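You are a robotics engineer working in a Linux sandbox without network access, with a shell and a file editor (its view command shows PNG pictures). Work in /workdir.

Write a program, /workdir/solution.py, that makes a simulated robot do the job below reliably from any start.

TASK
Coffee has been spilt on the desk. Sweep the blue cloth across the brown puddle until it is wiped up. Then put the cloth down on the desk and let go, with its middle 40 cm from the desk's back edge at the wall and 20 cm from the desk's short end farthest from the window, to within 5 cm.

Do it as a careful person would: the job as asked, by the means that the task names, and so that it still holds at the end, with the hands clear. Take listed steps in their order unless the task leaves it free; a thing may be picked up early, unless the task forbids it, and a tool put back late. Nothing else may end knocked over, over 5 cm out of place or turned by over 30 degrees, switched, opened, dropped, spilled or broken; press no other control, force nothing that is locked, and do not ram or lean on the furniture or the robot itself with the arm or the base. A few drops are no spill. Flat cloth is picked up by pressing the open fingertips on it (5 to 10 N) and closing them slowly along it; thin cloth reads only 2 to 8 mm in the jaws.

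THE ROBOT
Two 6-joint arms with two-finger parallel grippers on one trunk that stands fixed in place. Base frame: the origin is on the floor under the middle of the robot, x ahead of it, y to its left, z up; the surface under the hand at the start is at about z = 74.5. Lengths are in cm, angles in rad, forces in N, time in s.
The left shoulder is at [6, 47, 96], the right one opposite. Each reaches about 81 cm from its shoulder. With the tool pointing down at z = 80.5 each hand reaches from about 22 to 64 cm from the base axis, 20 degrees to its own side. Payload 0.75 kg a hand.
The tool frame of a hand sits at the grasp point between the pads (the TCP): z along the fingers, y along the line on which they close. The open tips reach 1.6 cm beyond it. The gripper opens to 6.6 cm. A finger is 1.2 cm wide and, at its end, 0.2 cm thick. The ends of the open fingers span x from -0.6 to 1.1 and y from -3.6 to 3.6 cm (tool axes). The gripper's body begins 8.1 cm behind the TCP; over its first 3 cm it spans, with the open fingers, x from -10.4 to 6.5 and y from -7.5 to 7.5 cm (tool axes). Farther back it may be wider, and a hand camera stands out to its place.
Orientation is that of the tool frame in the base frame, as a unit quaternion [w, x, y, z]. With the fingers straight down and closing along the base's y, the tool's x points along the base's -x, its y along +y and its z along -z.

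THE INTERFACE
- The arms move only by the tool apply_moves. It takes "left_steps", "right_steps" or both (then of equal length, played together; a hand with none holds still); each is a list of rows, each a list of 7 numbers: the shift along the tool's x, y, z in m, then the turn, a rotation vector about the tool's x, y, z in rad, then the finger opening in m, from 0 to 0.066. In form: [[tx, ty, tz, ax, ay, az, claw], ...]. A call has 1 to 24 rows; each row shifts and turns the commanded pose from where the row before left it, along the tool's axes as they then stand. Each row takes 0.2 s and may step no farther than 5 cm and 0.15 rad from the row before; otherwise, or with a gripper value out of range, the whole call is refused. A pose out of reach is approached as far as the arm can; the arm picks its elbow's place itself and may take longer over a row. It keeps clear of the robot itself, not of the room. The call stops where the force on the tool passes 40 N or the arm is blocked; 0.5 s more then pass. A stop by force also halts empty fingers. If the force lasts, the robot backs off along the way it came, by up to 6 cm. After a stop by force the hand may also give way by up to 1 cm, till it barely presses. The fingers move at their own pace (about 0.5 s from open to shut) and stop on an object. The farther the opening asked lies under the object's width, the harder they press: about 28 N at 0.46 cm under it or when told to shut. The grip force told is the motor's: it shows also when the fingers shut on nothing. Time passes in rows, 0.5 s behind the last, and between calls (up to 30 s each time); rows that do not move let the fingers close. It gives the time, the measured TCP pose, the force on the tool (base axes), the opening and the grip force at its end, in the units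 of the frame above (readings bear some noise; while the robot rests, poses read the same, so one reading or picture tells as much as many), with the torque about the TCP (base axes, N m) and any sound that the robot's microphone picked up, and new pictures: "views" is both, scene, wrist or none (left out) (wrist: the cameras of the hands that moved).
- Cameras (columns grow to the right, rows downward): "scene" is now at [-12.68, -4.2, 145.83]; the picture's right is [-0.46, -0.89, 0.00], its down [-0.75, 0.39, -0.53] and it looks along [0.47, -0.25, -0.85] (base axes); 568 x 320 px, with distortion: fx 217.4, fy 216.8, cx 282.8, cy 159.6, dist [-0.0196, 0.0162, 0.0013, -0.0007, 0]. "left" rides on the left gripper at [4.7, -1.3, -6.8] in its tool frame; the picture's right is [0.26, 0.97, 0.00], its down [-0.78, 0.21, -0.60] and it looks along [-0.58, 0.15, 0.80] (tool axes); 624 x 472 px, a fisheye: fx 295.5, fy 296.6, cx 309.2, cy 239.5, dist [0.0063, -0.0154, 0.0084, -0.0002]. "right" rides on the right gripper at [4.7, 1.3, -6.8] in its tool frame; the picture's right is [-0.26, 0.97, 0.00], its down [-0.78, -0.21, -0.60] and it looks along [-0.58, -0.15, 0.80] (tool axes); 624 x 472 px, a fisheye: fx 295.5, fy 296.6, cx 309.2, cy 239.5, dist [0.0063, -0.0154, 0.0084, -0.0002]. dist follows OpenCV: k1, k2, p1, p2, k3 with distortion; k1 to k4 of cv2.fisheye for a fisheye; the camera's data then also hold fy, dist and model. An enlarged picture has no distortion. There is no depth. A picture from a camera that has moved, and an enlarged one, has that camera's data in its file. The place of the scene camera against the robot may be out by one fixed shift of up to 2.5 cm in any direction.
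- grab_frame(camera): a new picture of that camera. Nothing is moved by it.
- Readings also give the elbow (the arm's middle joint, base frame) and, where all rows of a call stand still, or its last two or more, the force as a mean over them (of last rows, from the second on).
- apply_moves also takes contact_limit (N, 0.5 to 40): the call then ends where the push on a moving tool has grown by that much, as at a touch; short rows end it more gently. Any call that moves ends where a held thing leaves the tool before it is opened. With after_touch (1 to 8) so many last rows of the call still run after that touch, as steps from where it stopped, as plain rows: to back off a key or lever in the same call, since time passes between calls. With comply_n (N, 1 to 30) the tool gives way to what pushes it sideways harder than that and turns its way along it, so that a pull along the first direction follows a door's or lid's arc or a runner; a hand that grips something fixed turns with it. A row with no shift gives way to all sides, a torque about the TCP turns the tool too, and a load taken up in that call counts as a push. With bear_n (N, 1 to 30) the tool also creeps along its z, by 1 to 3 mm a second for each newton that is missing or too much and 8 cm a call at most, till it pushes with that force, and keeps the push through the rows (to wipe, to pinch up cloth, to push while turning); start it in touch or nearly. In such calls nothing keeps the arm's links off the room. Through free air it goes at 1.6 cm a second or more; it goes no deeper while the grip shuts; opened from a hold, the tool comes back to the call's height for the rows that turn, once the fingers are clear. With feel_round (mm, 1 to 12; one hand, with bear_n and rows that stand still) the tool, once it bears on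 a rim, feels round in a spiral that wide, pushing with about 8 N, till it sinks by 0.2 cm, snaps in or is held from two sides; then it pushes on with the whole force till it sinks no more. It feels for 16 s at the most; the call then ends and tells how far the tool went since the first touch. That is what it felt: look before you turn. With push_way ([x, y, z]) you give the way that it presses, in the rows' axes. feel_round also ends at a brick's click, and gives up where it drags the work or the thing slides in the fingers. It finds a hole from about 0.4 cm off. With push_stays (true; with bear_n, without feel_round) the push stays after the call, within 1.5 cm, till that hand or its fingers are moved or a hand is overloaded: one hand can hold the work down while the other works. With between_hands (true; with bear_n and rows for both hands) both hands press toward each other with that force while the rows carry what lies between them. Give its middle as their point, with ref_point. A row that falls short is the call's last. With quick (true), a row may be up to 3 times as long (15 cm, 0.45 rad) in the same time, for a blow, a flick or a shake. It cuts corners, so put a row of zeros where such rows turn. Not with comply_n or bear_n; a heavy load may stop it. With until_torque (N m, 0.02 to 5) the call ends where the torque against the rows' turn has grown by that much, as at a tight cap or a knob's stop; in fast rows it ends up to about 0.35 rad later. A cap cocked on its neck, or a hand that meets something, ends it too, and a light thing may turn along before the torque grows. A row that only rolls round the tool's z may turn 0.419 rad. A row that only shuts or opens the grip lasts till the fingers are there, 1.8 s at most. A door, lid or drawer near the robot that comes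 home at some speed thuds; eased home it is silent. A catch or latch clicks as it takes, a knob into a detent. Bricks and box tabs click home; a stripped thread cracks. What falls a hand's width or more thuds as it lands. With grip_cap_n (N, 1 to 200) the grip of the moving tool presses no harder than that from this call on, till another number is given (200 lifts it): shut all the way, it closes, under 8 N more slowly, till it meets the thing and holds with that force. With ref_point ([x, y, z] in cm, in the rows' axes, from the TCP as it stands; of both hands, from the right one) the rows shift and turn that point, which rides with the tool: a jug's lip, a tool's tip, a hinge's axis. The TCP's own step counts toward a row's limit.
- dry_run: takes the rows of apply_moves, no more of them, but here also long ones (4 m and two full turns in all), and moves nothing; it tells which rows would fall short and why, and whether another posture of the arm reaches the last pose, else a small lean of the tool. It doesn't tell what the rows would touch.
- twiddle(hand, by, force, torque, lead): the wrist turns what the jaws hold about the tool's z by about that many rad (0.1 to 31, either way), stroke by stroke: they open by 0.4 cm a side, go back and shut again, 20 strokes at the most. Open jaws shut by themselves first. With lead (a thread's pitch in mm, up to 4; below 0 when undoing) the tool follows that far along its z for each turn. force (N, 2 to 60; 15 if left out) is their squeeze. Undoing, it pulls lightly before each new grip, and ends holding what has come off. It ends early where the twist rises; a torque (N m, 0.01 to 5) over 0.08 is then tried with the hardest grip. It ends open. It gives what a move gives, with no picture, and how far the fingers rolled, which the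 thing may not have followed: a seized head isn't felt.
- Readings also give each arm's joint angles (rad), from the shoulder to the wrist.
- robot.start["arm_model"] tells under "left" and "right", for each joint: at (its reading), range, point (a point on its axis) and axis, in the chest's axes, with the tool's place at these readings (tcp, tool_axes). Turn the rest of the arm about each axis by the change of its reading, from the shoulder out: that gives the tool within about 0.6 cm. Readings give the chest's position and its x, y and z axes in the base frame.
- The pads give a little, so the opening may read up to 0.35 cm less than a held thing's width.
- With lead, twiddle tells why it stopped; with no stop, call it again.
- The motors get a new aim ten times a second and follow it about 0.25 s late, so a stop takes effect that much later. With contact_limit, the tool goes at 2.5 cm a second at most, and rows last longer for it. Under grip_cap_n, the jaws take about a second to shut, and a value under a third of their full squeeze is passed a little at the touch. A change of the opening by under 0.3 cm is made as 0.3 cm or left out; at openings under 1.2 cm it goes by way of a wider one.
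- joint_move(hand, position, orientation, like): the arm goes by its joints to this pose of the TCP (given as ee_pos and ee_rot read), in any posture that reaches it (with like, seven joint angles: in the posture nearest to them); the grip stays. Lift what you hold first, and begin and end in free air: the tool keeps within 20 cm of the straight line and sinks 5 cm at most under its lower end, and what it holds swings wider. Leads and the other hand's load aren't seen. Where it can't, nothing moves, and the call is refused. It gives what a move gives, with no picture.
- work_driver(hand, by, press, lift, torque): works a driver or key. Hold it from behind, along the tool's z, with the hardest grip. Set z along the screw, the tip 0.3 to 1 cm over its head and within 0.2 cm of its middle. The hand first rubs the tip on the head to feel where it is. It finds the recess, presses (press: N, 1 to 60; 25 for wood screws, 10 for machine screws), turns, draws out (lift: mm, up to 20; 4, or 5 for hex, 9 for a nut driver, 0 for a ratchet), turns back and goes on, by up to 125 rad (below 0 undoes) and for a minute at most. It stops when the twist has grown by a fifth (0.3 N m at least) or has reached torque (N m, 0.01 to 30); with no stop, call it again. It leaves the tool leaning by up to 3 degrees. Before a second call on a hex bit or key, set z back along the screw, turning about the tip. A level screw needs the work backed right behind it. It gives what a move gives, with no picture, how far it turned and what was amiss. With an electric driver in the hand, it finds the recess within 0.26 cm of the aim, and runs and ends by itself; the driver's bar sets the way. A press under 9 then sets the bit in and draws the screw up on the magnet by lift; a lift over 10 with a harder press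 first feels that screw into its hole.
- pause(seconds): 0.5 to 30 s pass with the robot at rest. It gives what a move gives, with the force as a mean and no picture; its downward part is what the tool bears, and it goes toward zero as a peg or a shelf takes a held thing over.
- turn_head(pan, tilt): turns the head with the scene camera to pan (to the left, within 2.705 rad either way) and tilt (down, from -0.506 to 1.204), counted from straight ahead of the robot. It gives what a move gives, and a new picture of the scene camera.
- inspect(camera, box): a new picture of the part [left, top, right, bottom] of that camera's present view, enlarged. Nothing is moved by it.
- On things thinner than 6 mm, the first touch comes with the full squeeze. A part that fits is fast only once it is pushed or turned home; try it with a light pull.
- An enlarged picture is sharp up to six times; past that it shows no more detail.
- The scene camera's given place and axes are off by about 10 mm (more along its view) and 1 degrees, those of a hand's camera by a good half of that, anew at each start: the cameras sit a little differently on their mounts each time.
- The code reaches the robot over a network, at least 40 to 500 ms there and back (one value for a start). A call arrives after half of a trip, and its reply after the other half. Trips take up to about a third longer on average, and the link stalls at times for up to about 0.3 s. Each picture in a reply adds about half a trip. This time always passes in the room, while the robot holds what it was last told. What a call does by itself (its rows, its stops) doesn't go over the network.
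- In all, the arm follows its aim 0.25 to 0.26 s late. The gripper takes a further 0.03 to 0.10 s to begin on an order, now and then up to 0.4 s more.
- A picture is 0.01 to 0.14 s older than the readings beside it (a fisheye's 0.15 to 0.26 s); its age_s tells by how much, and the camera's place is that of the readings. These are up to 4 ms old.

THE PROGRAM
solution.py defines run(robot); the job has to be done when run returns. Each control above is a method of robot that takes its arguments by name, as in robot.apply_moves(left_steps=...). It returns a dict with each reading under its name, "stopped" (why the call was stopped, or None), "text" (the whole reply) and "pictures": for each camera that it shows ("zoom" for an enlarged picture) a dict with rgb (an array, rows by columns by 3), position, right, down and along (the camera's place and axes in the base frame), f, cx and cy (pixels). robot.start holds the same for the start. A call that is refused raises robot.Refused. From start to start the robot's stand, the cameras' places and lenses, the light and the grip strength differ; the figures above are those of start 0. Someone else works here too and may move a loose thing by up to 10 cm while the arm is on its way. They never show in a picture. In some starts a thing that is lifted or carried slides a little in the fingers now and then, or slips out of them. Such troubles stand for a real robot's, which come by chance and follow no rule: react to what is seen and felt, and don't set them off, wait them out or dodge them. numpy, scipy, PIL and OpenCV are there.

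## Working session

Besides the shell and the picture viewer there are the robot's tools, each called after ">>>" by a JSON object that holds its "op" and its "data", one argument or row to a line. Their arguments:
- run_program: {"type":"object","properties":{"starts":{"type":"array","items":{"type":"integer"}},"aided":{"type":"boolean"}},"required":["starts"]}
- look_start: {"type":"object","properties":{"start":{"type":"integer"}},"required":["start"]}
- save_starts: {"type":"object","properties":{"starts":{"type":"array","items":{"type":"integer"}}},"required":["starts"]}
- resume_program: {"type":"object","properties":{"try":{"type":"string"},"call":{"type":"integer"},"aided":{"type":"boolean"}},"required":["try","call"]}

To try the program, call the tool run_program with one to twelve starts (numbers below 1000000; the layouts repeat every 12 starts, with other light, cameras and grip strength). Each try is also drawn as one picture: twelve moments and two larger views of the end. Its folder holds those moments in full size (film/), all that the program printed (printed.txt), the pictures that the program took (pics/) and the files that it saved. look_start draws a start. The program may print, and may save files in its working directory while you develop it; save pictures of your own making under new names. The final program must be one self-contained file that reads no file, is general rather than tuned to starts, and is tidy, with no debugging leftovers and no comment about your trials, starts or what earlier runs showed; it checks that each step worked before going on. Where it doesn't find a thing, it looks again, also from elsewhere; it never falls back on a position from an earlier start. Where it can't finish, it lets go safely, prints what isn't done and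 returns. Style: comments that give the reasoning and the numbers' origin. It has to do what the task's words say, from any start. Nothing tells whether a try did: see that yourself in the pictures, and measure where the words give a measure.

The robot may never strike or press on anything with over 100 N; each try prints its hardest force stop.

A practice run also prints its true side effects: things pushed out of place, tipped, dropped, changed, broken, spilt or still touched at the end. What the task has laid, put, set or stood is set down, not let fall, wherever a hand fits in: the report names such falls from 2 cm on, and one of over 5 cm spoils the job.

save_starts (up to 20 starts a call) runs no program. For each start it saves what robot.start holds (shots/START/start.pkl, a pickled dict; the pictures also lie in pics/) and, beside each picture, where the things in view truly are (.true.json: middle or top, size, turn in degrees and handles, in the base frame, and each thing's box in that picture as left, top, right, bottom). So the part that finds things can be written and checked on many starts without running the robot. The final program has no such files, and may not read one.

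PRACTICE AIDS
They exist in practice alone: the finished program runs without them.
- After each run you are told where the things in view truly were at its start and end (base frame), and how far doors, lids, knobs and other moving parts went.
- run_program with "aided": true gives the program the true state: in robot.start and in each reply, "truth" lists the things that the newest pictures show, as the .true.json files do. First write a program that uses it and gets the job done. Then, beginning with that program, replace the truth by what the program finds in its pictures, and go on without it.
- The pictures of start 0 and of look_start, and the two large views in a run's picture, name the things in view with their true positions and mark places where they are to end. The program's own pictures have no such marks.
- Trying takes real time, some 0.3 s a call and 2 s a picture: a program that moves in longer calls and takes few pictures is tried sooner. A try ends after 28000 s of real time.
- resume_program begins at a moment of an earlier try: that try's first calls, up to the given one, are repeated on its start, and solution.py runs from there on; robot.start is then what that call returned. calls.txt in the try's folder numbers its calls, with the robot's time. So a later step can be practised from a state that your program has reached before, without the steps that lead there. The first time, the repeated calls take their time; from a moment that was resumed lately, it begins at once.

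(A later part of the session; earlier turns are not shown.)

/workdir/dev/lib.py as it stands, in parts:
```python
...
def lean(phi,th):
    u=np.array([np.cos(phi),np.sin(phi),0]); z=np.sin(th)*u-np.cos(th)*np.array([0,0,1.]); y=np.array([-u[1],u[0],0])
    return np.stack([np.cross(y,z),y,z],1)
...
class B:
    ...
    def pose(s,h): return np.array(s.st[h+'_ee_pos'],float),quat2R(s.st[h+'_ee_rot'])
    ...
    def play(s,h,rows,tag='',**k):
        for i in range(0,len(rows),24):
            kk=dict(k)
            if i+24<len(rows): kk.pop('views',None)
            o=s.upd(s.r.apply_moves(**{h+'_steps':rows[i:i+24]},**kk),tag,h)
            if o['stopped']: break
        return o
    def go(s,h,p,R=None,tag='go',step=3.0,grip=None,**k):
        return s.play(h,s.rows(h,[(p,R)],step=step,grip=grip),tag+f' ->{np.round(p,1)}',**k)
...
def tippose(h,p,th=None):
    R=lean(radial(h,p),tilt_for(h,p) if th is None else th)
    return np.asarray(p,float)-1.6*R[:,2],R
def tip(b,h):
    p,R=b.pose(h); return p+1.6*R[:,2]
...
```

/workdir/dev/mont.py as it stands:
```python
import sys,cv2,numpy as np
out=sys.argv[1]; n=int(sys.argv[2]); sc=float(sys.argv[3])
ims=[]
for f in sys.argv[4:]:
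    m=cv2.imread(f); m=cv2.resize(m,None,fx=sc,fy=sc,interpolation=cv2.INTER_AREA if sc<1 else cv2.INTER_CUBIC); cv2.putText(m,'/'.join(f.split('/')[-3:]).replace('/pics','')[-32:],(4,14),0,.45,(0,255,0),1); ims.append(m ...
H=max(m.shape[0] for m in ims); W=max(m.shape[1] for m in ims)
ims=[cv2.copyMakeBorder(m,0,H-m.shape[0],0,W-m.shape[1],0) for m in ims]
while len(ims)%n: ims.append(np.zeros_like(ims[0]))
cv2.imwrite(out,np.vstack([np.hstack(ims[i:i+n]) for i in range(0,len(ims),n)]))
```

```bash
cd /workdir; for s in 0 3; do grep -E '^\[' runs/004_start$s/printed.txt | cut -c1-200; done; grep -A3 -i zoom runs/004_start0/printed.txt | head; grep "'position'" runs/004_start0/printed.txt | cut -c1-600; ls runs/004_start0/pics | grep png | tr '\n' ' '; cd dev;  python3 mont.py m.png 5 0.55 ../runs/004_start0/pics/*zoom*.png ../runs/004_start3/pics/*zoom*.png
```

```text
[go ->[ 30 -42 105]] t=2.4 p=[30.13, -41.92, 104.83] z=[-0.01  0.01 -1.  ] y=[-0.    1.    0.01] F=[12.5, 3.7, 4.4] w=6.6 g=0.1 stop=None
[go ->[ 30  42 105]] t=4.9 p=[30.15, 41.9, 104.76] z=[-0.   -0.01 -1.  ] y=[-0.    1.   -0.01] F=[11.3, -2.7, 3.9] w=6.6 g=0.1 stop=None
[go ->[35.2  4.6 85.6]] t=10.3 p=[35.54, 4.13, 85.67] z=[ 0.07  0.09 -0.99] y=[-0.87  0.5  -0.02] F=[-12.3, -22.1, -1.2] w=6.6 g=0.1 stop=None
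[go ->[35.2  4.6 78.6]] t=11.5 p=[35.42, 5.01, 79.1] z=[ 0.07  0.11 -0.99] y=[-0.87  0.49 -0.01] F=[-3.0, -6.3, 4.7] w=6.6 g=0.0 stop=None
[go ->[35.2  4.6 73.1]] t=12.2 p=[35.27, 4.93, 78.68] z=[ 0.06  0.1  -0.99] y=[-0.87  0.49 -0.  ] F=[1.1, 3.5, -0.8] w=6.6 g=0.1 stop=stopped in row 1 (right hand): the force on the tool changed by as
[pinch] t=17.4 p=[35.31, 5.73, 76.34] z=[ 0.07  0.12 -0.99] y=[-0.88  0.48 -0.  ] F=[-13.1, -20.5, 11.2] w=0.0 g=22.0 stop=None
[out] t=21.4 p=[39.82, -17.18, 76.23] z=[ 0.01  0.01 -1.  ] y=[-0.65  0.76  0.  ] F=[8.3, 16.5, 8.5] w=0.0 g=22.1 stop=None
[back] t=25.4 p=[35.99, 4.83, 76.39] z=[ 0.09  0.15 -0.98] y=[-0.87  0.49 -0.01] F=[-10.2, -23.5, 9.3] w=0.0 g=21.8 stop=None
[out] t=29.6 p=[39.59, -16.29, 76.28] z=[ 0.    0.03 -1.  ] y=[-0.66  0.75  0.02] F=[6.1, 12.8, 8.3] w=0.0 g=21.4 stop=None
[ring] t=35.0 p=[38.7, -16.16, 76.25] z=[-0.   -0.01 -1.  ] y=[-0.69  0.72 -0.  ] F=[-13.0, -6.9, 11.2] w=0.0 g=22.2 stop=None
[ring] t=35.8 p=[39.67, -16.64, 76.24] z=[-0.01 -0.01 -1.  ] y=[-0.67  0.74 -0.  ] F=[-12.3, -7.0, 9.7] w=0.0 g=22.0 stop=None
[back] t=39.7 p=[36.26, 5.54, 76.4] z=[ 0.1   0.16 -0.98] y=[-0.87  0.49 -0.01] F=[-11.0, -23.2, 7.3] w=0.0 g=22.2 stop=None
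[out] t=43.6 p=[39.61, -16.28, 76.29] z=[ 0.01  0.02 -1.  ] y=[-0.66  0.75  0.01] F=[8.8, 15.9, 7.1] w=0.0 g=22.2 stop=None
[ring] t=49.0 p=[38.73, -16.18, 76.25] z=[-0.01 -0.01 -1.  ] y=[-0.69  0.73 -0.  ] F=[-9.3, -4.8, 11.1] w=0.0 g=21.5 stop=None
[ring] t=50.0 p=[39.71, -16.71, 76.25] z=[-0.01 -0.01 -1.  ] y=[-0.67  0.74  0.  ] F=[-7.9, -1.9, 10.9] w=0.0 g=21.8 stop=None
[back] t=53.9 p=[36.17, 5.51, 76.39] z=[ 0.1   0.16 -0.98] y=[-0.87  0.49 -0.01] F=[-9.9, -23.1, 8.3] w=0.0 g=21.5 stop=None
[go ->[36.2  5.5 96.6]] t=56.0 p=[35.79, 6.02, 95.84] z=[ 0.09  0.16 -0.98] y=[-0.87  0.49 -0.  ] F=[-8.9, -15.3, -1.1] w=0.0 g=21.9 stop=None
[go ->[ 30 -42 105]] t=2.4 p=[30.31, -41.77, 104.99] z=[-0.    0.01 -1.  ] y=[-0.    1.    0.01] F=[11.6, 3.4, 5.9] w=6.59 g=0.1 stop=None
[go ->[ 30  42 105]] t=5.2 p=[30.2, 41.95, 104.94] z=[ 0.   -0.01 -1.  ] y=[-0.    1.   -0.01] F=[11.2, -3.3, 3.0] w=6.59 g=0.1 stop=None
[go ->[35.3  4.8 85.6]] t=10.3 p=[35.21, 5.28, 85.71] z=[ 0.    0.01 -1.  ] y=[0.82 0.58 0.01] F=[-10.8, 17.0, -1.1] w=6.59 g=0.0 stop=None
[go ->[35.3  4.8 78.6]] t=11.5 p=[35.58, 4.23, 79.17] z=[ 0.01 -0.   -1.  ] y=[0.82 0.57 0.  ] F=[4.0, -3.9, 4.9] w=6.59 g=0.0 stop=None
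[go ->[35.3  4.8 73.1]] t=13.6 p=[35.5, 4.34, 76.52] z=[ 0.01 -0.01 -1.  ] y=[0.82 0.57 0.01] F=[-1.9, 3.4, 1.9] w=6.59 g=0.1 stop=stopped in row 8 (left hand): the force on the tool changed by as muc
[pinch] t=29.1 p=[35.84, 3.76, 76.39] z=[ 0.03 -0.03 -1.  ] y=[0.83 0.56 0.01] F=[5.1, -6.7, 14.0] w=0.0 g=20.4 stop=None
[out] t=32.2 p=[40.14, -11.81, 76.78] z=[ 0.3  -0.51 -0.81] y=[ 0.86  0.5  -0.  ] F=[-11.4, 20.7, 7.8] w=0.0 g=20.7 stop=None
[back] t=35.4 p=[35.39, 5.29, 76.41] z=[ 0.03 -0.05 -1.  ] y=[ 0.81  0.58 -0.01] F=[7.9, -14.6, 7.1] w=0.0 g=20.8 stop=None
[out] t=38.6 p=[40.17, -10.99, 76.79] z=[ 0.29 -0.5  -0.82] y=[ 0.86  0.5  -0.  ] F=[-11.9, 20.0, 7.4] w=0.0 g=19.9 stop=None
[ring] t=43.0 p=[38.82, -14.18, 76.81] z=[ 0.29 -0.54 -0.79] y=[0.88 0.47 0.  ] F=[-2.8, 1.9, 10.1] w=0.0 g=20.6 stop=None
[back] t=46.6 p=[35.73, 6.36, 76.39] z=[ 0.01 -0.01 -1.  ] y=[ 0.8   0.59 -0.  ] F=[9.4, -16.9, 4.1] w=0.0 g=20.8 stop=None
[out] t=50.1 p=[40.29, -11.04, 76.81] z=[ 0.29 -0.5  -0.82] y=[ 0.86  0.5  -0.  ] F=[-10.1, 20.9, 6.7] w=0.0 g=20.7 stop=None
[ring] t=54.3 p=[38.69, -14.08, 76.79] z=[ 0.29 -0.54 -0.79] y=[0.88 0.48 0.  ] F=[-14.0, 19.7, 14.2] w=0.0 g=20.0 stop=None
[back] t=58.0 p=[35.87, 6.43, 76.39] z=[ 0.01 -0.02 -1.  ] y=[ 0.81  0.59 -0.01] F=[2.8, -8.4, 4.4] w=0.0 g=20.9 stop=None
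[go ->[35.9  6.4 96.6]] t=60.1 p=[35.88, 7.04, 93.98] z=[-0.04  0.06 -1.  ] y=[0.8  0.59 0.  ] F=[0.0, 2.1, -8.3] w=0.0 g=20.4 stop=None
4.67 times; it has an f, cx and cy of its own {'position': array([ -9.83,  -0.01, 147.93]), 'right': array([-0., -1.,  0.]), 'down': array([-0.72,  0.  , -0.7 ]), 'along': array([ 0.7 , -0.  , -0.72]), 'f': 1014.3, 'cx': 125.9, 'cy': -39.3, 'age_s': 0.043}
000_left.png 000_right.png 000_scene.png 003_scene.png 004_zoom.png 009_right.png 009_scene.png 010_right.png 010_scene.png 011_right.png 011_scene.png 012_zoom.png 013_right.png 013_scene.png 014_right.png 014_scene.png 015_right.png 015_scene.png 016_right.png 016_scene.png 017_zoom.png 018_right.png 018_scene.png 019_right.png 019_scene.png 020_right.png 020_scene.png 021_right.png 021_scene.png 022_zoom.png 023_right.png 023_scene.png 024_zoom.png 
```

View /workdir/dev/m.png

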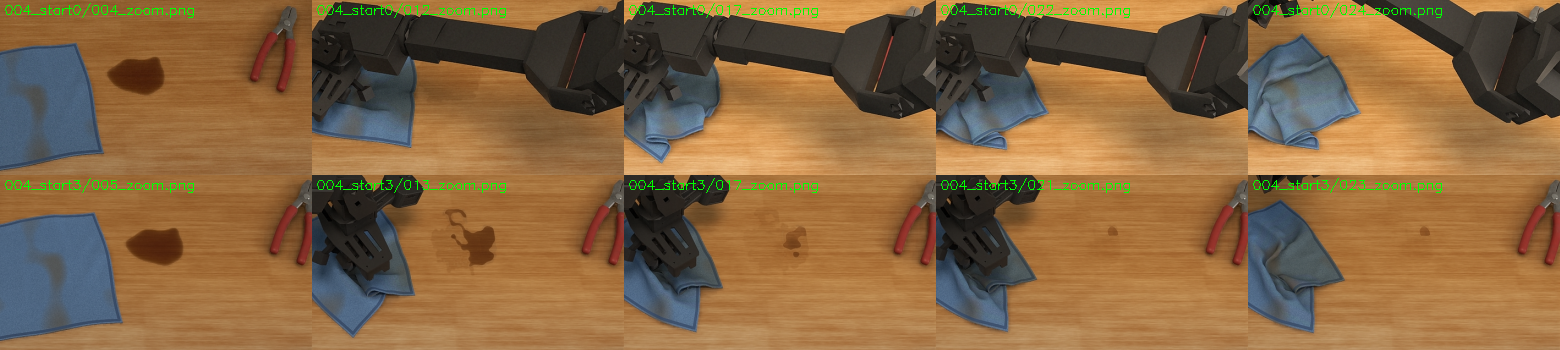

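```bash
cd /workdir/dev; ls ../runs/004_start3/pics | grep png | tr '\n' ' '; grep -A1 -E '^\[pinch' ../runs/004_start[03]/printed.txt | cut -c1-420; python3 mont.py m.png 3 0.9 ../runs/004_start0/pics/009_right.png ../runs/004_start0/pics/010_right.png ../runs/004_start0/pics/011_right.png ../runs/004_start3/pics/010_left.png ../runs/004_start3/pics/011_left.png ../runs/004_start3/pics/012_left.png; cat ../runs/004_start3/calls.txt | head -12
```

```text
000_left.png 000_right.png 000_scene.png 004_scene.png 005_zoom.png 010_left.png 010_scene.png 011_left.png 011_scene.png 012_left.png 012_scene.png 013_zoom.png 014_left.png 014_scene.png 015_left.png 015_scene.png 016_left.png 016_scene.png 017_zoom.png 018_left.png 018_scene.png 019_left.png 019_scene.png 020_left.png 020_scene.png 021_zoom.png 022_left.png 022_scene.png 023_zoom.png ../runs/004_start0/printed.txt:[pinch] t=17.4 p=[35.31, 5.73, 76.34] z=[ 0.07  0.12 -0.99] y=[-0.88  0.48 -0.  ] F=[-13.1, -20.5, 11.2] w=0.0 g=22.0 stop=None
../runs/004_start0/printed.txt-    truth {'name': 'cleaning cloth', 'centre': [36.8, 4.4, 74.6], 'corners': [[47.7, -3.8, 74.6], [44.8, 15.7, 74.6], [25.3, 12.8, 74.6], [28.0, -6.5, 74.6]], 'top_z': 75.0, 'own_corners': [[25.3, 12.8, 74.6], [28.0, -6.5, 74.6], [47.7, -3.8, 74.6], [44.8, 15.7, 74.6]], 'lies_open': 1.0}
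--
../runs/004_start3/printed.txt:[pinch] t=29.1 p=[35.84, 3.76, 76.39] z=[ 0.03 -0.03 -1.  ] y=[0.83 0.56 0.01] F=[5.1, -6.7, 14.0] w=0.0 g=20.4 stop=None
../runs/004_start3/printed.txt-    truth {'name': 'cleaning cloth', 'centre': [38.1, 5.8, 74.6], 'corners': [[49.4, -1.9, 74.6], [45.5, 17.4, 74.6], [26.1, 13.4, 74.6], [29.9, -5.2, 74.6]], 'top_z': 75.2, 'own_corners': [[26.1, 13.4, 74.6], [29.9, -5.2, 74.6], [49.4, -1.9, 74.6], [45.5, 17.4, 74.6]], 'lies_open': 1.0}
1 2.4 s apply_moves
2 5.2 s apply_moves
3 6.7 s turn_head
4 6.7 s inspect
5 10.3 s apply_moves
6 11.5 s apply_moves
7 13.6 s apply_moves
8 29.1 s apply_moves
9 32.2 s apply_moves
10 35.4 s apply_moves
11 35.5 s inspect
12 38.6 s apply_moves
```

View /workdir/dev/m.png

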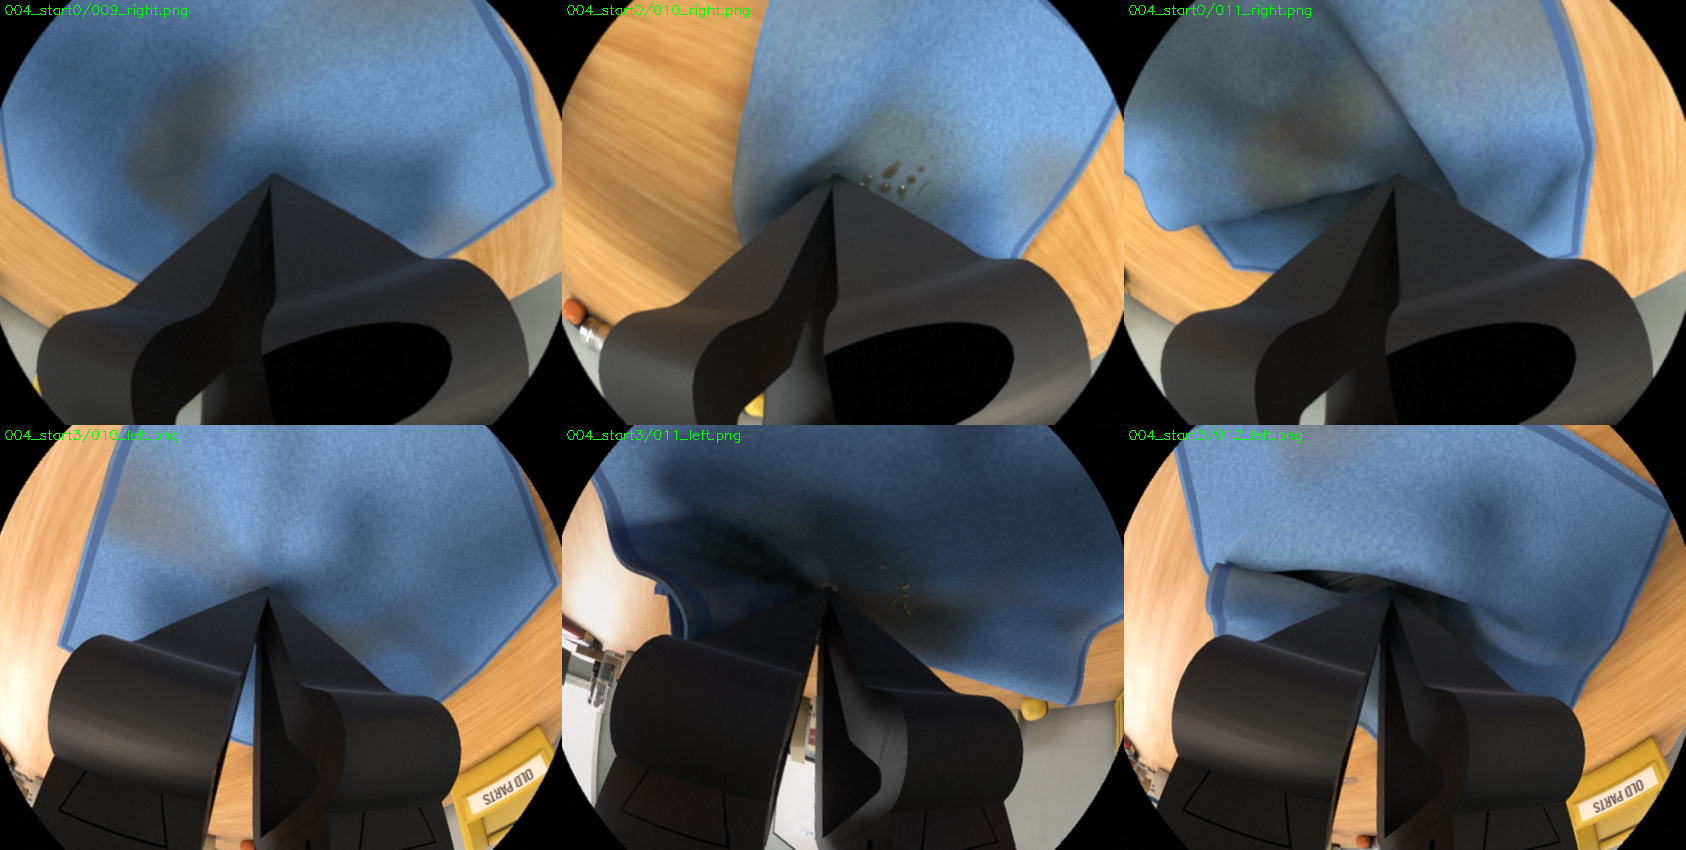

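```bash
cd /workdir; cat > dev/e3.py <<'E'
def run(robot):
    b=B(robot)
    c=np.array([t for t in robot.start['truth'] if 'cloth' in t['name']][0]['centre'])
    b.go('right',[30,-42,105],lean(0,0))
    h='left'
    b.go(h,*tippose(h,[c[0],c[1],86]),grip=.066,views='wrist')
    b.go(h,*tippose(h,[c[0],c[1],76.5]),views='wrist')
    Z=[0,0,0,0,0,0,.066]
    def rep(o,tag):
        p,R=b.pose(h); t=tip(b,h)
        print('DATA',tag,'roll %.2f pitch %.2f tipz %.3f'%(np.degrees(np.arcsin(R[2,1])),np.degrees(np.arcsin(R[2,0])),t[2]),'F',o[h+'_ft_force'],'T',R.T@o[h+'_torque'],'q',o[h+'_joint angles'])
    rep(b.last,'air')
    rep(b.play(h,[Z]*10,'bear',bear_n=7,views='wrist'),0)
    cur=0
    for r in [3,6,9,12,6,0,-3,-6,-9,-12,-6,0]:
        d=np.radians(r-cur)/2; cur=r
        o=b.play(h,[[0,0,0,float(d),0,0,.066]]*2+[Z]*3,'rock',bear_n=7,ref_point=[0,0,1.6])
        rep(o,r)
E
cat dev/lib.py dev/e3.py > solution.py
```

```text
(no output)
```

>>> {"op": "run_program", "data": {
  "starts": [1,3,5,6],
  "aided": true
}}

```text
start 1: the program ran to its end; ended at 33 s after 16 calls; force stops 0; side effects: rag is still touched; rag was laid on the spill, not wiped over it; picture: runs/005_start1/film.png
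truly, at the start (base frame, cm): cleaning cloth middle [40.3, 14.8, 74.6], its own corners [[28.4, 22.9, 74.6], [32.0, 3.5, 74.6], [51.5, 7.0, 74.6], [48.0, 26.4, 74.6]], 100% lying open; desk end top [60.0, -3.5, 74.5], turned -90.0 degrees; paint brush middle [27.0, -31.0, 75.3], turned -82.0 degrees; lid middle [37.5, -39.0, 85.3], turned -80.0 degrees; pliers middle [49.7, -26.7, 75.3], turned -28.0 degrees; alcohol bottle middle [37.5, -39.0, 80.1], turned -80.0 degrees
truly, at the end (base frame, cm): cleaning cloth middle [40.5, 14.7, 74.6], its own corners [[28.7, 22.9, 74.6], [32.0, 3.5, 74.6], [51.5, 6.7, 74.6], [48.3, 26.1, 74.6]], 100% lying open; desk end top [60.0, -3.5, 74.5], turned -90.0 degrees; lid middle [37.5, -39.0, 85.3], turned -80.0 degrees; alcohol bottle middle [37.5, -39.0, 80.1], turned -80.0 degrees; glass beaker middle [33.0, -49.5, 80.0], turned -90.0 degrees; spare power valve middle [28.0, -58.0, 81.7], turned -90.0 degrees; valve tester switch middle [41.4, -60.0, 82.3], turned to -12.0 degrees (shut -12.0, open 12.0); paint brush middle [27.0, -31.0, 75.3], turned -82.0 degrees; spare rectifier valve middle [28.0, -64.0, 81.5], turned -90.0 degrees; valve type knob middle [41.1, -68.0, 82.9], turned to -0.0 degrees (shut -50.0, open 100.0); steel parts dish middle [51.0, -46.0, 76.6], turned -90.0 degrees; pliers middle [49.7, -26.7, 75.3], turned -28.0 degrees; valve rack middle [26.5, -70.0, 75.6], turned -90.0 degrees; spare preamp valve middle [28.5, -75.5, 79.8], turned -90.0 degrees; glass fuse middle [23.7, -74.0, 77.9], turned -90.0 degrees; valve tester middle [47.0, -70.5, 78.2], turned -90.0 degrees
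truly, parts that move: valve tester switch turns from -12 (shut) to 12 (open) degrees: -12 at the start, -12 to -12 on the way, -12 at the end; valve type knob turns from -50 (shut) to 100 (open) degrees: -0 at the start, -0 to -0 on the way, -0 at the end
.7, 74.6], [48.3, 26.2, 74.6], [28.7, 22.9, 74.6], [32.1, 3.4, 74.6]], 'top_z': 74.7, 'own_corners': [[28.7, 22.9, 74.6], [32.1, 3.4, 74.6], [51.6, 6.7, 74.6], [48.3, 26.2, 74.6]], 'lies_open': 1.0}
DATA -6 roll 5.39 pitch -1.42 tipz 74.758 F [-0.5, 0.0, 12.1] T [ 0.68 -0.26  0.03] q [0.796, 0.705, 0.0, 1.539, -0.124, 0.88, 0.112]
[rock] t=27.0 p=[40.72, 14.02, 76.56] z=[ 0.12  0.09 -0.99] y=[0.68 0.72 0.15] F=[-0.3, 0.7, 12.0] w=6.56 g=0.2 stop=None
    truth {'name': 'cleaning cloth', 'centre': [40.5, 14.7, 74.6], 'corners': [[51.6, 6.7, 74.6], [48.3, 26.2, 74.6], [28.7, 22.9, 74.6], [32.1, 3.4, 74.6]], 'top_z': 74.7, 'own_corners': [[28.7, 22.9, 74.6], [32.1, 3.4, 74.6], [51.6, 6.7, 74.6], [48.3, 26.2, 74.6]], 'lies_open': 1.0}
DATA -9 roll 8.56 pitch -1.64 tipz 74.978 F [-0.3, 0.7, 12.0] T [ 0.71 -0.28  0.02] q [0.822, 0.705, 0.0, 1.539, -0.195, 0.89, 0.185]
[rock] t=28.9 p=[40.64, 13.92, 76.75] z=[ 0.16  0.12 -0.98] y=[0.67 0.71 0.2 ] F=[-6.1, 8.1, 12.3] w=6.59 g=0.2 stop=None
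    truth {'name': 'cleaning cloth', 'centre': [40.5, 14.7, 74.6], 'corners': [[51.6, 6.7, 74.6], [48.3, 26.2, 74.6], [28.7, 22.9, 74.6], [32.1, 3.4, 74.6]], 'top_z': 74.7, 'own_corners': [[28.7, 22.9, 74.6], [32.1, 3.4, 74.6], [51.6, 6.7, 74.6], [48.3, 26.2, 74.6]], 'lies_open': 1.0}
DATA -12 roll 11.48 pitch -1.83 tipz 75.183 F [-6.1, 8.1, 12.3] T [ 0.57 -0.34 -0.03] q [0.846, 0.705, 0.0, 1.538, -0.258, 0.902, 0.248]
[rock] t=30.7 p=[40.72, 14.1, 76.42] z=[ 0.09  0.06 -0.99] y=[0.69 0.72 0.1 ] F=[2.1, -3.6, 12.2] w=6.59 g=0.1 stop=None
    truth {'name': 'cleaning cloth', 'centre': [40.5, 14.7, 74.6], 'corners': [[51.6, 6.7, 74.6], [48.3, 26.1, 74.6], [28.7, 22.9, 74.6], [32.0, 3.5, 74.6]], 'top_z': 74.7, 'own_corners': [[28.7, 22.9, 74.6], [32.0, 3.5, 74.6], [51.6, 6.7, 74.6], [48.3, 26.1, 74.6]], 'lies_open': 1.0}
DATA -6 roll 5.96 pitch -1.32 tipz 74.829 F [2.1, -3.6, 12.2] T [0.18 0.5  0.05] q [0.803, 0.705, 0.0, 1.538, -0.138, 0.885, 0.127]
[rock] t=32.5 p=[40.83, 14.3, 76.16] z=[ 0.02 -0.01 -1.  ] y=[0.69 0.73 0.01] F=[-2.1, 0.3, 13.9] w=6.59 g=0.1 stop=None
    truth {'name': 'cleaning cloth', 'centre': [40.5, 14.7, 74.6], 'corners': [[51.5, 6.7, 74.6], [48.3, 26.1, 74.6], [28.7, 22.9, 74.6], [32.0, 3.5, 74.6]], 'top_z': 74.7, 'own_corners': [[28.7, 22.9, 74.6], [32.0, 3.5, 74.6], [51.5, 6.7, 74.6], [48.3, 26.1, 74.6]], 'lies_open': 1.0}
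DATA 0 roll 0.36 pitch -1.21 tipz 74.560 F [-2.1, 0.3, 13.9] T [-0.59  0.51  0.05] q [0.756, 0.707, 0.0, 1.541, -0.009, 0.873, 0.002]

start 3: the program ran to its end; ended at 27 s after 16 calls; force stops 0; side effects: rag is still touched; rag was laid on the spill, not wiped over it; picture: runs/005_start3/film.png
truly, at the start (base frame, cm): cleaning cloth middle [35.3, 4.8, 74.6], its own corners [[23.4, 12.9, 74.6], [26.9, -6.5, 74.6], [46.5, -3.0, 74.6], [43.0, 16.4, 74.6]], 100% lying open; desk end top [55.0, -13.5, 74.5], turned -90.0 degrees; pliers middle [44.7, -36.7, 75.3], turned -28.0 degrees; lid middle [32.5, -49.0, 85.3], turned -80.0 degrees; alcohol bottle middle [32.5, -49.0, 80.1], turned -80.0 degrees; paint brush middle [22.0, -41.0, 75.3], turned -82.0 degrees; open valve carton middle [64.4, -41.4, 81.0], turned -79.0 degrees; torch middle [72.0, -27.0, 76.7], turned -69.0 degrees; open valve carton middle [62.4, -49.1, 81.0], turned -104.0 degrees; steel parts dish middle [46.0, -56.0, 76.6], turned -90.0 degrees; parts bin middle [81.0, 11.0, 80.7], turned -86.0 degrees; glass beaker middle [28.0, -59.5, 80.0], turned -90.0 degrees; flat screwdriver middle [80.0, -10.0, 76.0], turned 0.0 degrees; old capacitor middle [60.4, -56.0, 75.4], turned -95.0 degrees
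truly, at the end (base frame, cm): cleaning cloth middle [35.3, 4.6, 74.6], its own corners [[23.4, 12.6, 74.6], [27.1, -6.8, 74.6], [46.6, -3.1, 74.6], [42.9, 16.2, 74.6]], 100% lying open; desk end top [55.0, -13.5, 74.5], turned -90.0 degrees; lid middle [32.5, -49.0, 85.3], turned -80.0 degrees; alcohol bottle middle [32.5, -49.0, 80.1], turned -80.0 degrees; paint brush middle [22.0, -41.0, 75.3], turned -82.0 degrees; glass beaker middle [28.0, -59.5, 80.0], turned -90.0 degrees; pliers middle [44.7, -36.7, 75.3], turned -28.0 degrees; spare power valve middle [23.0, -68.0, 81.7], turned -90.0 degrees; steel parts dish middle [46.0, -56.0, 76.6], turned -90.0 degrees; valve tester switch middle [36.4, -70.0, 82.3], turned to -12.0 degrees (shut -12.0, open 12.0); spare rectifier valve middle [23.0, -74.0, 81.5], turned -90.0 degrees; open valve carton middle [62.4, -49.1, 81.0], turned -104.0 degrees; open valve carton middle [64.4, -41.4, 81.0], turned -79.0 degrees; valve type knob middle [36.1, -78.0, 82.9], turned to -0.0 degrees (shut -50.0, open 100.0); old capacitor middle [60.4, -56.0, 75.4], turned -95.0 degrees
truly, parts that move: valve tester switch turns from -12 (shut) to 12 (open) degrees: -12 at the start, -12 to -12 on the way, -12 at the end; valve type knob turns from -50 (shut) to 100 (open) degrees: -0 at the start, -0 to -0 on the way, -0 at the end
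9, 16.3, 74.6], [23.4, 12.5, 74.6], [27.2, -6.8, 74.6]], 'top_z': 74.7, 'own_corners': [[23.4, 12.5, 74.6], [27.2, -6.8, 74.6], [46.7, -3.1, 74.6], [42.9, 16.3, 74.6]], 'lies_open': 1.0}
DATA -6 roll 5.97 pitch -1.26 tipz 75.189 F [-5.3, 7.7, 10.0] T [ 0.5  -0.26  0.03] q [1.011, 0.822, 0.0, 1.288, -0.124, 1.018, 0.106]
[rock] t=22.7 p=[35.45, 3.92, 76.91] z=[ 0.14  0.06 -0.99] y=[0.82 0.56 0.15] F=[-3.2, 2.9, 11.6] w=6.56 g=0.1 stop=None
    truth {'name': 'cleaning cloth', 'centre': [35.4, 4.6, 74.6], 'corners': [[46.7, -3.1, 74.6], [42.9, 16.3, 74.6], [23.4, 12.5, 74.6], [27.2, -6.8, 74.6]], 'top_z': 74.7, 'own_corners': [[23.4, 12.5, 74.6], [27.2, -6.8, 74.6], [46.7, -3.1, 74.6], [42.9, 16.3, 74.6]], 'lies_open': 1.0}
DATA -9 roll 8.65 pitch -1.38 tipz 75.329 F [-3.2, 2.9, 11.6] T [ 0.44 -0.1   0.05] q [1.03, 0.822, 0.0, 1.288, -0.178, 1.023, 0.147]
[rock] t=24.3 p=[35.26, 3.87, 77.05] z=[ 0.18  0.1  -0.98] y=[0.81 0.56 0.2 ] F=[-4.5, 8.3, 12.4] w=6.56 g=0.1 stop=None
    truth {'name': 'cleaning cloth', 'centre': [35.4, 4.6, 74.6], 'corners': [[46.7, -3.1, 74.6], [42.9, 16.3, 74.6], [23.4, 12.5, 74.6], [27.2, -6.9, 74.6]], 'top_z': 74.7, 'own_corners': [[23.4, 12.5, 74.6], [27.2, -6.9, 74.6], [46.7, -3.1, 74.6], [42.9, 16.3, 74.6]], 'lies_open': 1.0}
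DATA -12 roll 11.73 pitch -1.34 tipz 75.484 F [-4.5, 8.3, 12.4] T [ 0.41 -0.23  0.  ] q [1.052, 0.826, 0.0, 1.285, -0.239, 1.038, 0.206]
[rock] t=25.8 p=[35.5, 3.92, 76.8] z=[ 0.1   0.04 -0.99] y=[0.82 0.56 0.11] F=[4.9, -8.6, 12.6] w=6.56 g=0.0 stop=None
    truth {'name': 'cleaning cloth', 'centre': [35.4, 4.6, 74.6], 'corners': [[46.7, -3.1, 74.6], [42.9, 16.3, 74.6], [23.4, 12.5, 74.6], [27.2, -6.9, 74.6]], 'top_z': 74.7, 'own_corners': [[23.4, 12.5, 74.6], [27.2, -6.9, 74.6], [46.7, -3.1, 74.6], [42.9, 16.3, 74.6]], 'lies_open': 1.0}
DATA -6 roll 6.13 pitch -1.30 tipz 75.210 F [4.9, -8.6, 12.6] T [0.25 0.49 0.15] q [1.012, 0.824, 0.0, 1.286, -0.127, 1.018, 0.106]
[rock] t=27.4 p=[35.59, 4.08, 76.49] z=[ 0.01 -0.02 -1.  ] y=[ 0.82  0.57 -0.  ] F=[-0.5, 2.9, 12.4] w=6.59 g=0.0 stop=None
    truth {'name': 'cleaning cloth', 'centre': [35.3, 4.6, 74.6], 'corners': [[46.6, -3.1, 74.6], [42.9, 16.2, 74.6], [23.4, 12.6, 74.6], [27.1, -6.8, 74.6]], 'top_z': 74.8, 'own_corners': [[23.4, 12.6, 74.6], [27.1, -6.8, 74.6], [46.6, -3.1, 74.6], [42.9, 16.2, 74.6]], 'lies_open': 1.0}
DATA 0 roll -0.08 pitch -1.08 tipz 74.890 F [-0.5, 2.9, 12.4] T [ 0.33  0.43 -0.01] q [0.967, 0.826, 0.0, 1.29, 0.002, 1.009, -0.003]

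start 5: the program ran to its end; ended at 29 s after 16 calls; force stops 0; side effects: rag is still touched; rag was laid on the spill, not wiped over it; picture: runs/005_start5/film.png
truly, at the start (base frame, cm): cleaning cloth middle [40.3, 9.8, 74.6], its own corners [[28.4, 17.9, 74.6], [31.9, -1.5, 74.6], [51.5, 2.0, 74.6], [48.0, 21.4, 74.6]], 100% lying open; desk end top [60.0, -8.5, 74.5], turned -90.0 degrees; pliers middle [49.7, -31.7, 75.3], turned -28.0 degrees; lid middle [37.5, -44.0, 85.3], turned -80.0 degrees; paint brush middle [27.0, -36.0, 75.3], turned -82.0 degrees; alcohol bottle middle [37.5, -44.0, 80.1], turned -80.0 degrees; open valve carton middle [69.4, -36.4, 81.0], turned -79.0 degrees; steel parts dish middle [51.0, -51.0, 76.6], turned -90.0 degrees; glass beaker middle [33.0, -54.5, 80.0], turned -90.0 degrees; open valve carton middle [67.4, -44.1, 81.0], turned -104.0 degrees; torch middle [77.0, -22.0, 76.7], turned -69.0 degrees
truly, at the end (base frame, cm): cleaning cloth middle [40.4, 9.6, 74.6], its own corners [[28.7, 18.0, 74.6], [31.8, -1.5, 74.6], [51.4, 1.4, 74.6], [48.4, 20.9, 74.6]], 100% lying open; desk end top [60.0, -8.5, 74.5], turned -90.0 degrees; lid middle [37.5, -44.0, 85.3], turned -80.0 degrees; alcohol bottle middle [37.5, -44.0, 80.1], turned -80.0 degrees; glass beaker middle [33.0, -54.5, 80.0], turned -90.0 degrees; paint brush middle [27.0, -36.0, 75.3], turned -82.0 degrees; spare power valve middle [28.0, -63.0, 81.7], turned -90.0 degrees; valve tester switch middle [41.4, -65.0, 82.3], turned to -12.0 degrees (shut -12.0, open 12.0); spare rectifier valve middle [28.0, -69.0, 81.5], turned -90.0 degrees; pliers middle [49.7, -31.7, 75.3], turned -28.0 degrees; steel parts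 dish middle [51.0, -51.0, 76.6], turned -90.0 degrees; valve type knob middle [41.1, -73.0, 82.9], turned to -0.0 degrees (shut -50.0, open 100.0); valve rack middle [26.5, -75.0, 75.6], turned -90.0 degrees
truly, parts that move: valve tester switch turns from -12 (shut) to 12 (open) degrees: -12 at the start, -12 to -12 on the way, -12 at the end; valve type knob turns from -50 (shut) to 100 (open) degrees: -0 at the start, -0 to -0 on the way, -0 at the end
1.5, 74.6], [48.4, 21.0, 74.6], [28.8, 17.9, 74.6], [31.9, -1.6, 74.6]], 'top_z': 74.7, 'own_corners': [[28.8, 17.9, 74.6], [31.9, -1.6, 74.6], [51.5, 1.5, 74.6], [48.4, 21.0, 74.6]], 'lies_open': 1.0}
DATA -6 roll 5.86 pitch -1.93 tipz 74.939 F [0.2, 0.9, 11.1] T [ 0.69 -0.25 -0.05] q [0.876, 0.81, 0.0, 1.323, -0.122, 0.984, 0.113]
[rock] t=24.1 p=[40.61, 8.43, 76.74] z=[ 0.13  0.07 -0.99] y=[0.72 0.67 0.15] F=[-2.2, 4.8, 11.3] w=6.6 g=0.1 stop=None
    truth {'name': 'cleaning cloth', 'centre': [40.5, 9.5, 74.6], 'corners': [[51.5, 1.5, 74.6], [48.4, 21.0, 74.6], [28.8, 17.9, 74.6], [31.9, -1.6, 74.6]], 'top_z': 74.7, 'own_corners': [[28.8, 17.9, 74.6], [31.9, -1.6, 74.6], [51.5, 1.5, 74.6], [48.4, 21.0, 74.6]], 'lies_open': 1.0}
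DATA -9 roll 8.42 pitch -2.07 tipz 75.158 F [-2.2, 4.8, 11.3] T [ 0.59 -0.27 -0.11] q [0.897, 0.81, 0.0, 1.321, -0.18, 0.995, 0.171]
[rock] t=25.7 p=[40.55, 8.29, 76.96] z=[ 0.17  0.11 -0.98] y=[0.72 0.67 0.2 ] F=[-3.1, 4.6, 11.6] w=6.58 g=0.1 stop=None
    truth {'name': 'cleaning cloth', 'centre': [40.5, 9.5, 74.6], 'corners': [[51.5, 1.5, 74.6], [48.4, 21.0, 74.6], [28.8, 17.9, 74.6], [31.9, -1.6, 74.6]], 'top_z': 74.7, 'own_corners': [[28.8, 17.9, 74.6], [31.9, -1.6, 74.6], [51.5, 1.5, 74.6], [48.4, 21.0, 74.6]], 'lies_open': 1.0}
DATA -12 roll 11.61 pitch -2.17 tipz 75.394 F [-3.1, 4.6, 11.6] T [ 0.56 -0.21 -0.12] q [0.922, 0.812, 0.0, 1.314, -0.243, 1.011, 0.223]
[rock] t=27.4 p=[40.63, 8.53, 76.54] z=[ 0.1   0.05 -0.99] y=[0.74 0.67 0.11] F=[6.8, -8.7, 14.5] w=6.56 g=0.0 stop=None
    truth {'name': 'cleaning cloth', 'centre': [40.4, 9.6, 74.6], 'corners': [[51.4, 1.5, 74.6], [48.4, 20.9, 74.6], [28.7, 17.9, 74.6], [31.8, -1.6, 74.6]], 'top_z': 74.8, 'own_corners': [[28.7, 17.9, 74.6], [31.8, -1.6, 74.6], [51.4, 1.5, 74.6], [48.4, 20.9, 74.6]], 'lies_open': 1.0}
DATA -6 roll 6.04 pitch -1.46 tipz 74.949 F [6.8, -8.7, 14.5] T [0.45 0.59 0.03] q [0.88, 0.812, 0.0, 1.319, -0.127, 0.993, 0.113]
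[rock] t=29.0 p=[40.72, 8.73, 76.32] z=[ 0.02 -0.01 -1.  ] y=[0.74 0.68 0.01] F=[4.9, -6.2, 13.0] w=6.6 g=0.0 stop=None
    truth {'name': 'cleaning cloth', 'centre': [40.4, 9.6, 74.6], 'corners': [[51.4, 1.4, 74.6], [48.4, 20.9, 74.6], [28.7, 18.0, 74.6], [31.8, -1.5, 74.6]], 'top_z': 74.7, 'own_corners': [[28.7, 18.0, 74.6], [31.8, -1.5, 74.6], [51.4, 1.4, 74.6], [48.4, 20.9, 74.6]], 'lies_open': 1.0}
DATA 0 roll 0.34 pitch -1.35 tipz 74.720 F [4.9, -6.2, 13.0] T [-0.66  0.28 -0.15] q [0.836, 0.812, 0.0, 1.323, -0.007, 0.986, 0.009]

start 6: the program ran to its end; ended at 29 s after 16 calls; force stops 0; side effects: rag is still touched; rag was laid on the spill, not wiped over it; picture: runs/005_start6/film.png
truly, at the start (base frame, cm): cleaning cloth middle [35.3, 4.8, 74.6], its own corners [[23.4, 12.9, 74.6], [26.9, -6.5, 74.6], [46.5, -3.0, 74.6], [43.0, 16.4, 74.6]], 100% lying open; desk end top [55.0, -13.5, 74.5], turned -90.0 degrees; pliers middle [44.7, -36.7, 75.3], turned -28.0 degrees; lid middle [32.5, -49.0, 85.3], turned -80.0 degrees; alcohol bottle middle [32.5, -49.0, 80.1], turned -80.0 degrees; paint brush middle [22.0, -41.0, 75.3], turned -82.0 degrees; open valve carton middle [64.4, -41.4, 81.0], turned -79.0 degrees; parts bin middle [81.0, 11.0, 80.7], turned -86.0 degrees; torch middle [72.0, -27.0, 76.7], turned -69.0 degrees; open valve carton middle [62.4, -49.1, 81.0], turned -104.0 degrees
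truly, at the end (base frame, cm): cleaning cloth middle [35.5, 4.6, 74.6], its own corners [[23.5, 12.5, 74.6], [27.3, -6.9, 74.6], [46.7, -3.1, 74.6], [43.0, 16.2, 74.6]], 100% lying open; desk end top [55.0, -13.5, 74.5], turned -90.0 degrees; lid middle [32.5, -49.0, 85.3], turned -80.0 degrees; alcohol bottle middle [32.5, -49.0, 80.1], turned -80.0 degrees; paint brush middle [22.0, -41.0, 75.3], turned -82.0 degrees; glass beaker middle [28.0, -59.5, 80.0], turned -90.0 degrees; pliers middle [44.7, -36.7, 75.3], turned -28.0 degrees; spare power valve middle [23.0, -68.0, 81.7], turned -90.0 degrees; steel parts dish middle [46.0, -56.0, 76.6], turned -90.0 degrees; valve tester switch middle [36.4, -70.0, 82.3], turned to -12.0 degrees (shut -12.0, open 12.0); spare rectifier valve middle [23.0, -74.0, 81.5], turned -90.0 degrees; open valve carton middle [62.4, -49.1, 81.0], turned -104.0 degrees; valve type knob middle [36.1, -78.0, 82.9], turned to -0.0 degrees (shut -50.0, open 100.0); open valve carton middle [64.4, -41.4, 81.0], turned -79.0 degrees; old capacitor middle [60.3, -56.0, 75.4], turned -95.0 degrees
truly, parts that move: valve tester switch turns from -12 (shut) to 12 (open) degrees: -12 at the start, -12 to -12 on the way, -12 at the end; valve type knob turns from -50 (shut) to 100 (open) degrees: -0 at the start, -0 to -0 on the way, -0 at the end
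.1, 74.6], [43.0, 16.3, 74.6], [23.5, 12.6, 74.6], [27.2, -6.8, 74.6]], 'top_z': 74.7, 'own_corners': [[23.5, 12.6, 74.6], [27.2, -6.8, 74.6], [46.7, -3.1, 74.6], [43.0, 16.3, 74.6]], 'lies_open': 1.0}
DATA -6 roll 6.03 pitch -1.07 tipz 75.259 F [-0.1, 1.8, 11.1] T [ 0.49 -0.17  0.11] q [1.012, 0.819, 0.0, 1.293, -0.124, 1.018, 0.096]
[rock] t=24.1 p=[35.21, 3.99, 76.95] z=[ 0.14  0.07 -0.99] y=[0.82 0.56 0.16] F=[-3.0, 5.1, 11.8] w=6.58 g=0.1 stop=None
    truth {'name': 'cleaning cloth', 'centre': [35.4, 4.6, 74.6], 'corners': [[46.7, -3.1, 74.6], [43.0, 16.2, 74.6], [23.5, 12.5, 74.6], [27.2, -6.8, 74.6]], 'top_z': 74.7, 'own_corners': [[23.5, 12.5, 74.6], [27.2, -6.8, 74.6], [46.7, -3.1, 74.6], [43.0, 16.2, 74.6]], 'lies_open': 1.0}
DATA -9 roll 8.95 pitch -0.96 tipz 75.370 F [-3.0, 5.1, 11.8] T [0.35 0.25 0.09] q [1.035, 0.82, 0.0, 1.292, -0.185, 1.03, 0.155]
[rock] t=25.8 p=[35.14, 3.9, 77.09] z=[ 0.18  0.1  -0.98] y=[0.81 0.55 0.2 ] F=[-4.8, 8.1, 11.6] w=6.56 g=0.2 stop=None
    truth {'name': 'cleaning cloth', 'centre': [35.5, 4.5, 74.6], 'corners': [[46.8, -3.1, 74.6], [43.0, 16.2, 74.6], [23.5, 12.4, 74.6], [27.3, -6.9, 74.6]], 'top_z': 74.7, 'own_corners': [[23.5, 12.4, 74.6], [27.3, -6.9, 74.6], [46.8, -3.1, 74.6], [43.0, 16.2, 74.6]], 'lies_open': 1.0}
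DATA -12 roll 11.79 pitch -1.13 tipz 75.524 F [-4.8, 8.1, 11.6] T [ 0.44 -0.16  0.11] q [1.054, 0.822, 0.0, 1.288, -0.241, 1.038, 0.201]
[rock] t=27.5 p=[35.37, 3.97, 76.85] z=[ 0.1   0.05 -0.99] y=[0.82 0.56 0.11] F=[4.7, -7.5, 10.8] w=6.54 g=0.0 stop=None
    truth {'name': 'cleaning cloth', 'centre': [35.5, 4.5, 74.6], 'corners': [[46.8, -3.1, 74.6], [43.0, 16.2, 74.6], [23.5, 12.4, 74.6], [27.3, -6.9, 74.6]], 'top_z': 74.7, 'own_corners': [[23.5, 12.4, 74.6], [27.3, -6.9, 74.6], [46.8, -3.1, 74.6], [43.0, 16.2, 74.6]], 'lies_open': 1.0}
DATA -6 roll 6.44 pitch -1.13 tipz 75.260 F [4.7, -7.5, 10.8] T [0.22 0.46 0.09] q [1.014, 0.82, 0.0, 1.288, -0.131, 1.023, 0.108]
[rock] t=29.1 p=[35.58, 4.09, 76.6] z=[ 0.02 -0.02 -1.  ] y=[0.83 0.56 0.  ] F=[-0.3, 2.2, 12.6] w=6.56 g=0.2 stop=None
    truth {'name': 'cleaning cloth', 'centre': [35.5, 4.6, 74.6], 'corners': [[46.7, -3.1, 74.6], [43.0, 16.2, 74.6], [23.5, 12.5, 74.6], [27.3, -6.9, 74.6]], 'top_z': 74.8, 'own_corners': [[23.5, 12.5, 74.6], [27.3, -6.9, 74.6], [46.7, -3.1, 74.6], [43.0, 16.2, 74.6]], 'lies_open': 1.0}
DATA 0 roll 0.28 pitch -1.28 tipz 75.000 F [-0.3, 2.2, 12.6] T [0.19 0.38 0.04] q [0.97, 0.82, 0.0, 1.295, -0.007, 1.004, 0.0]
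```

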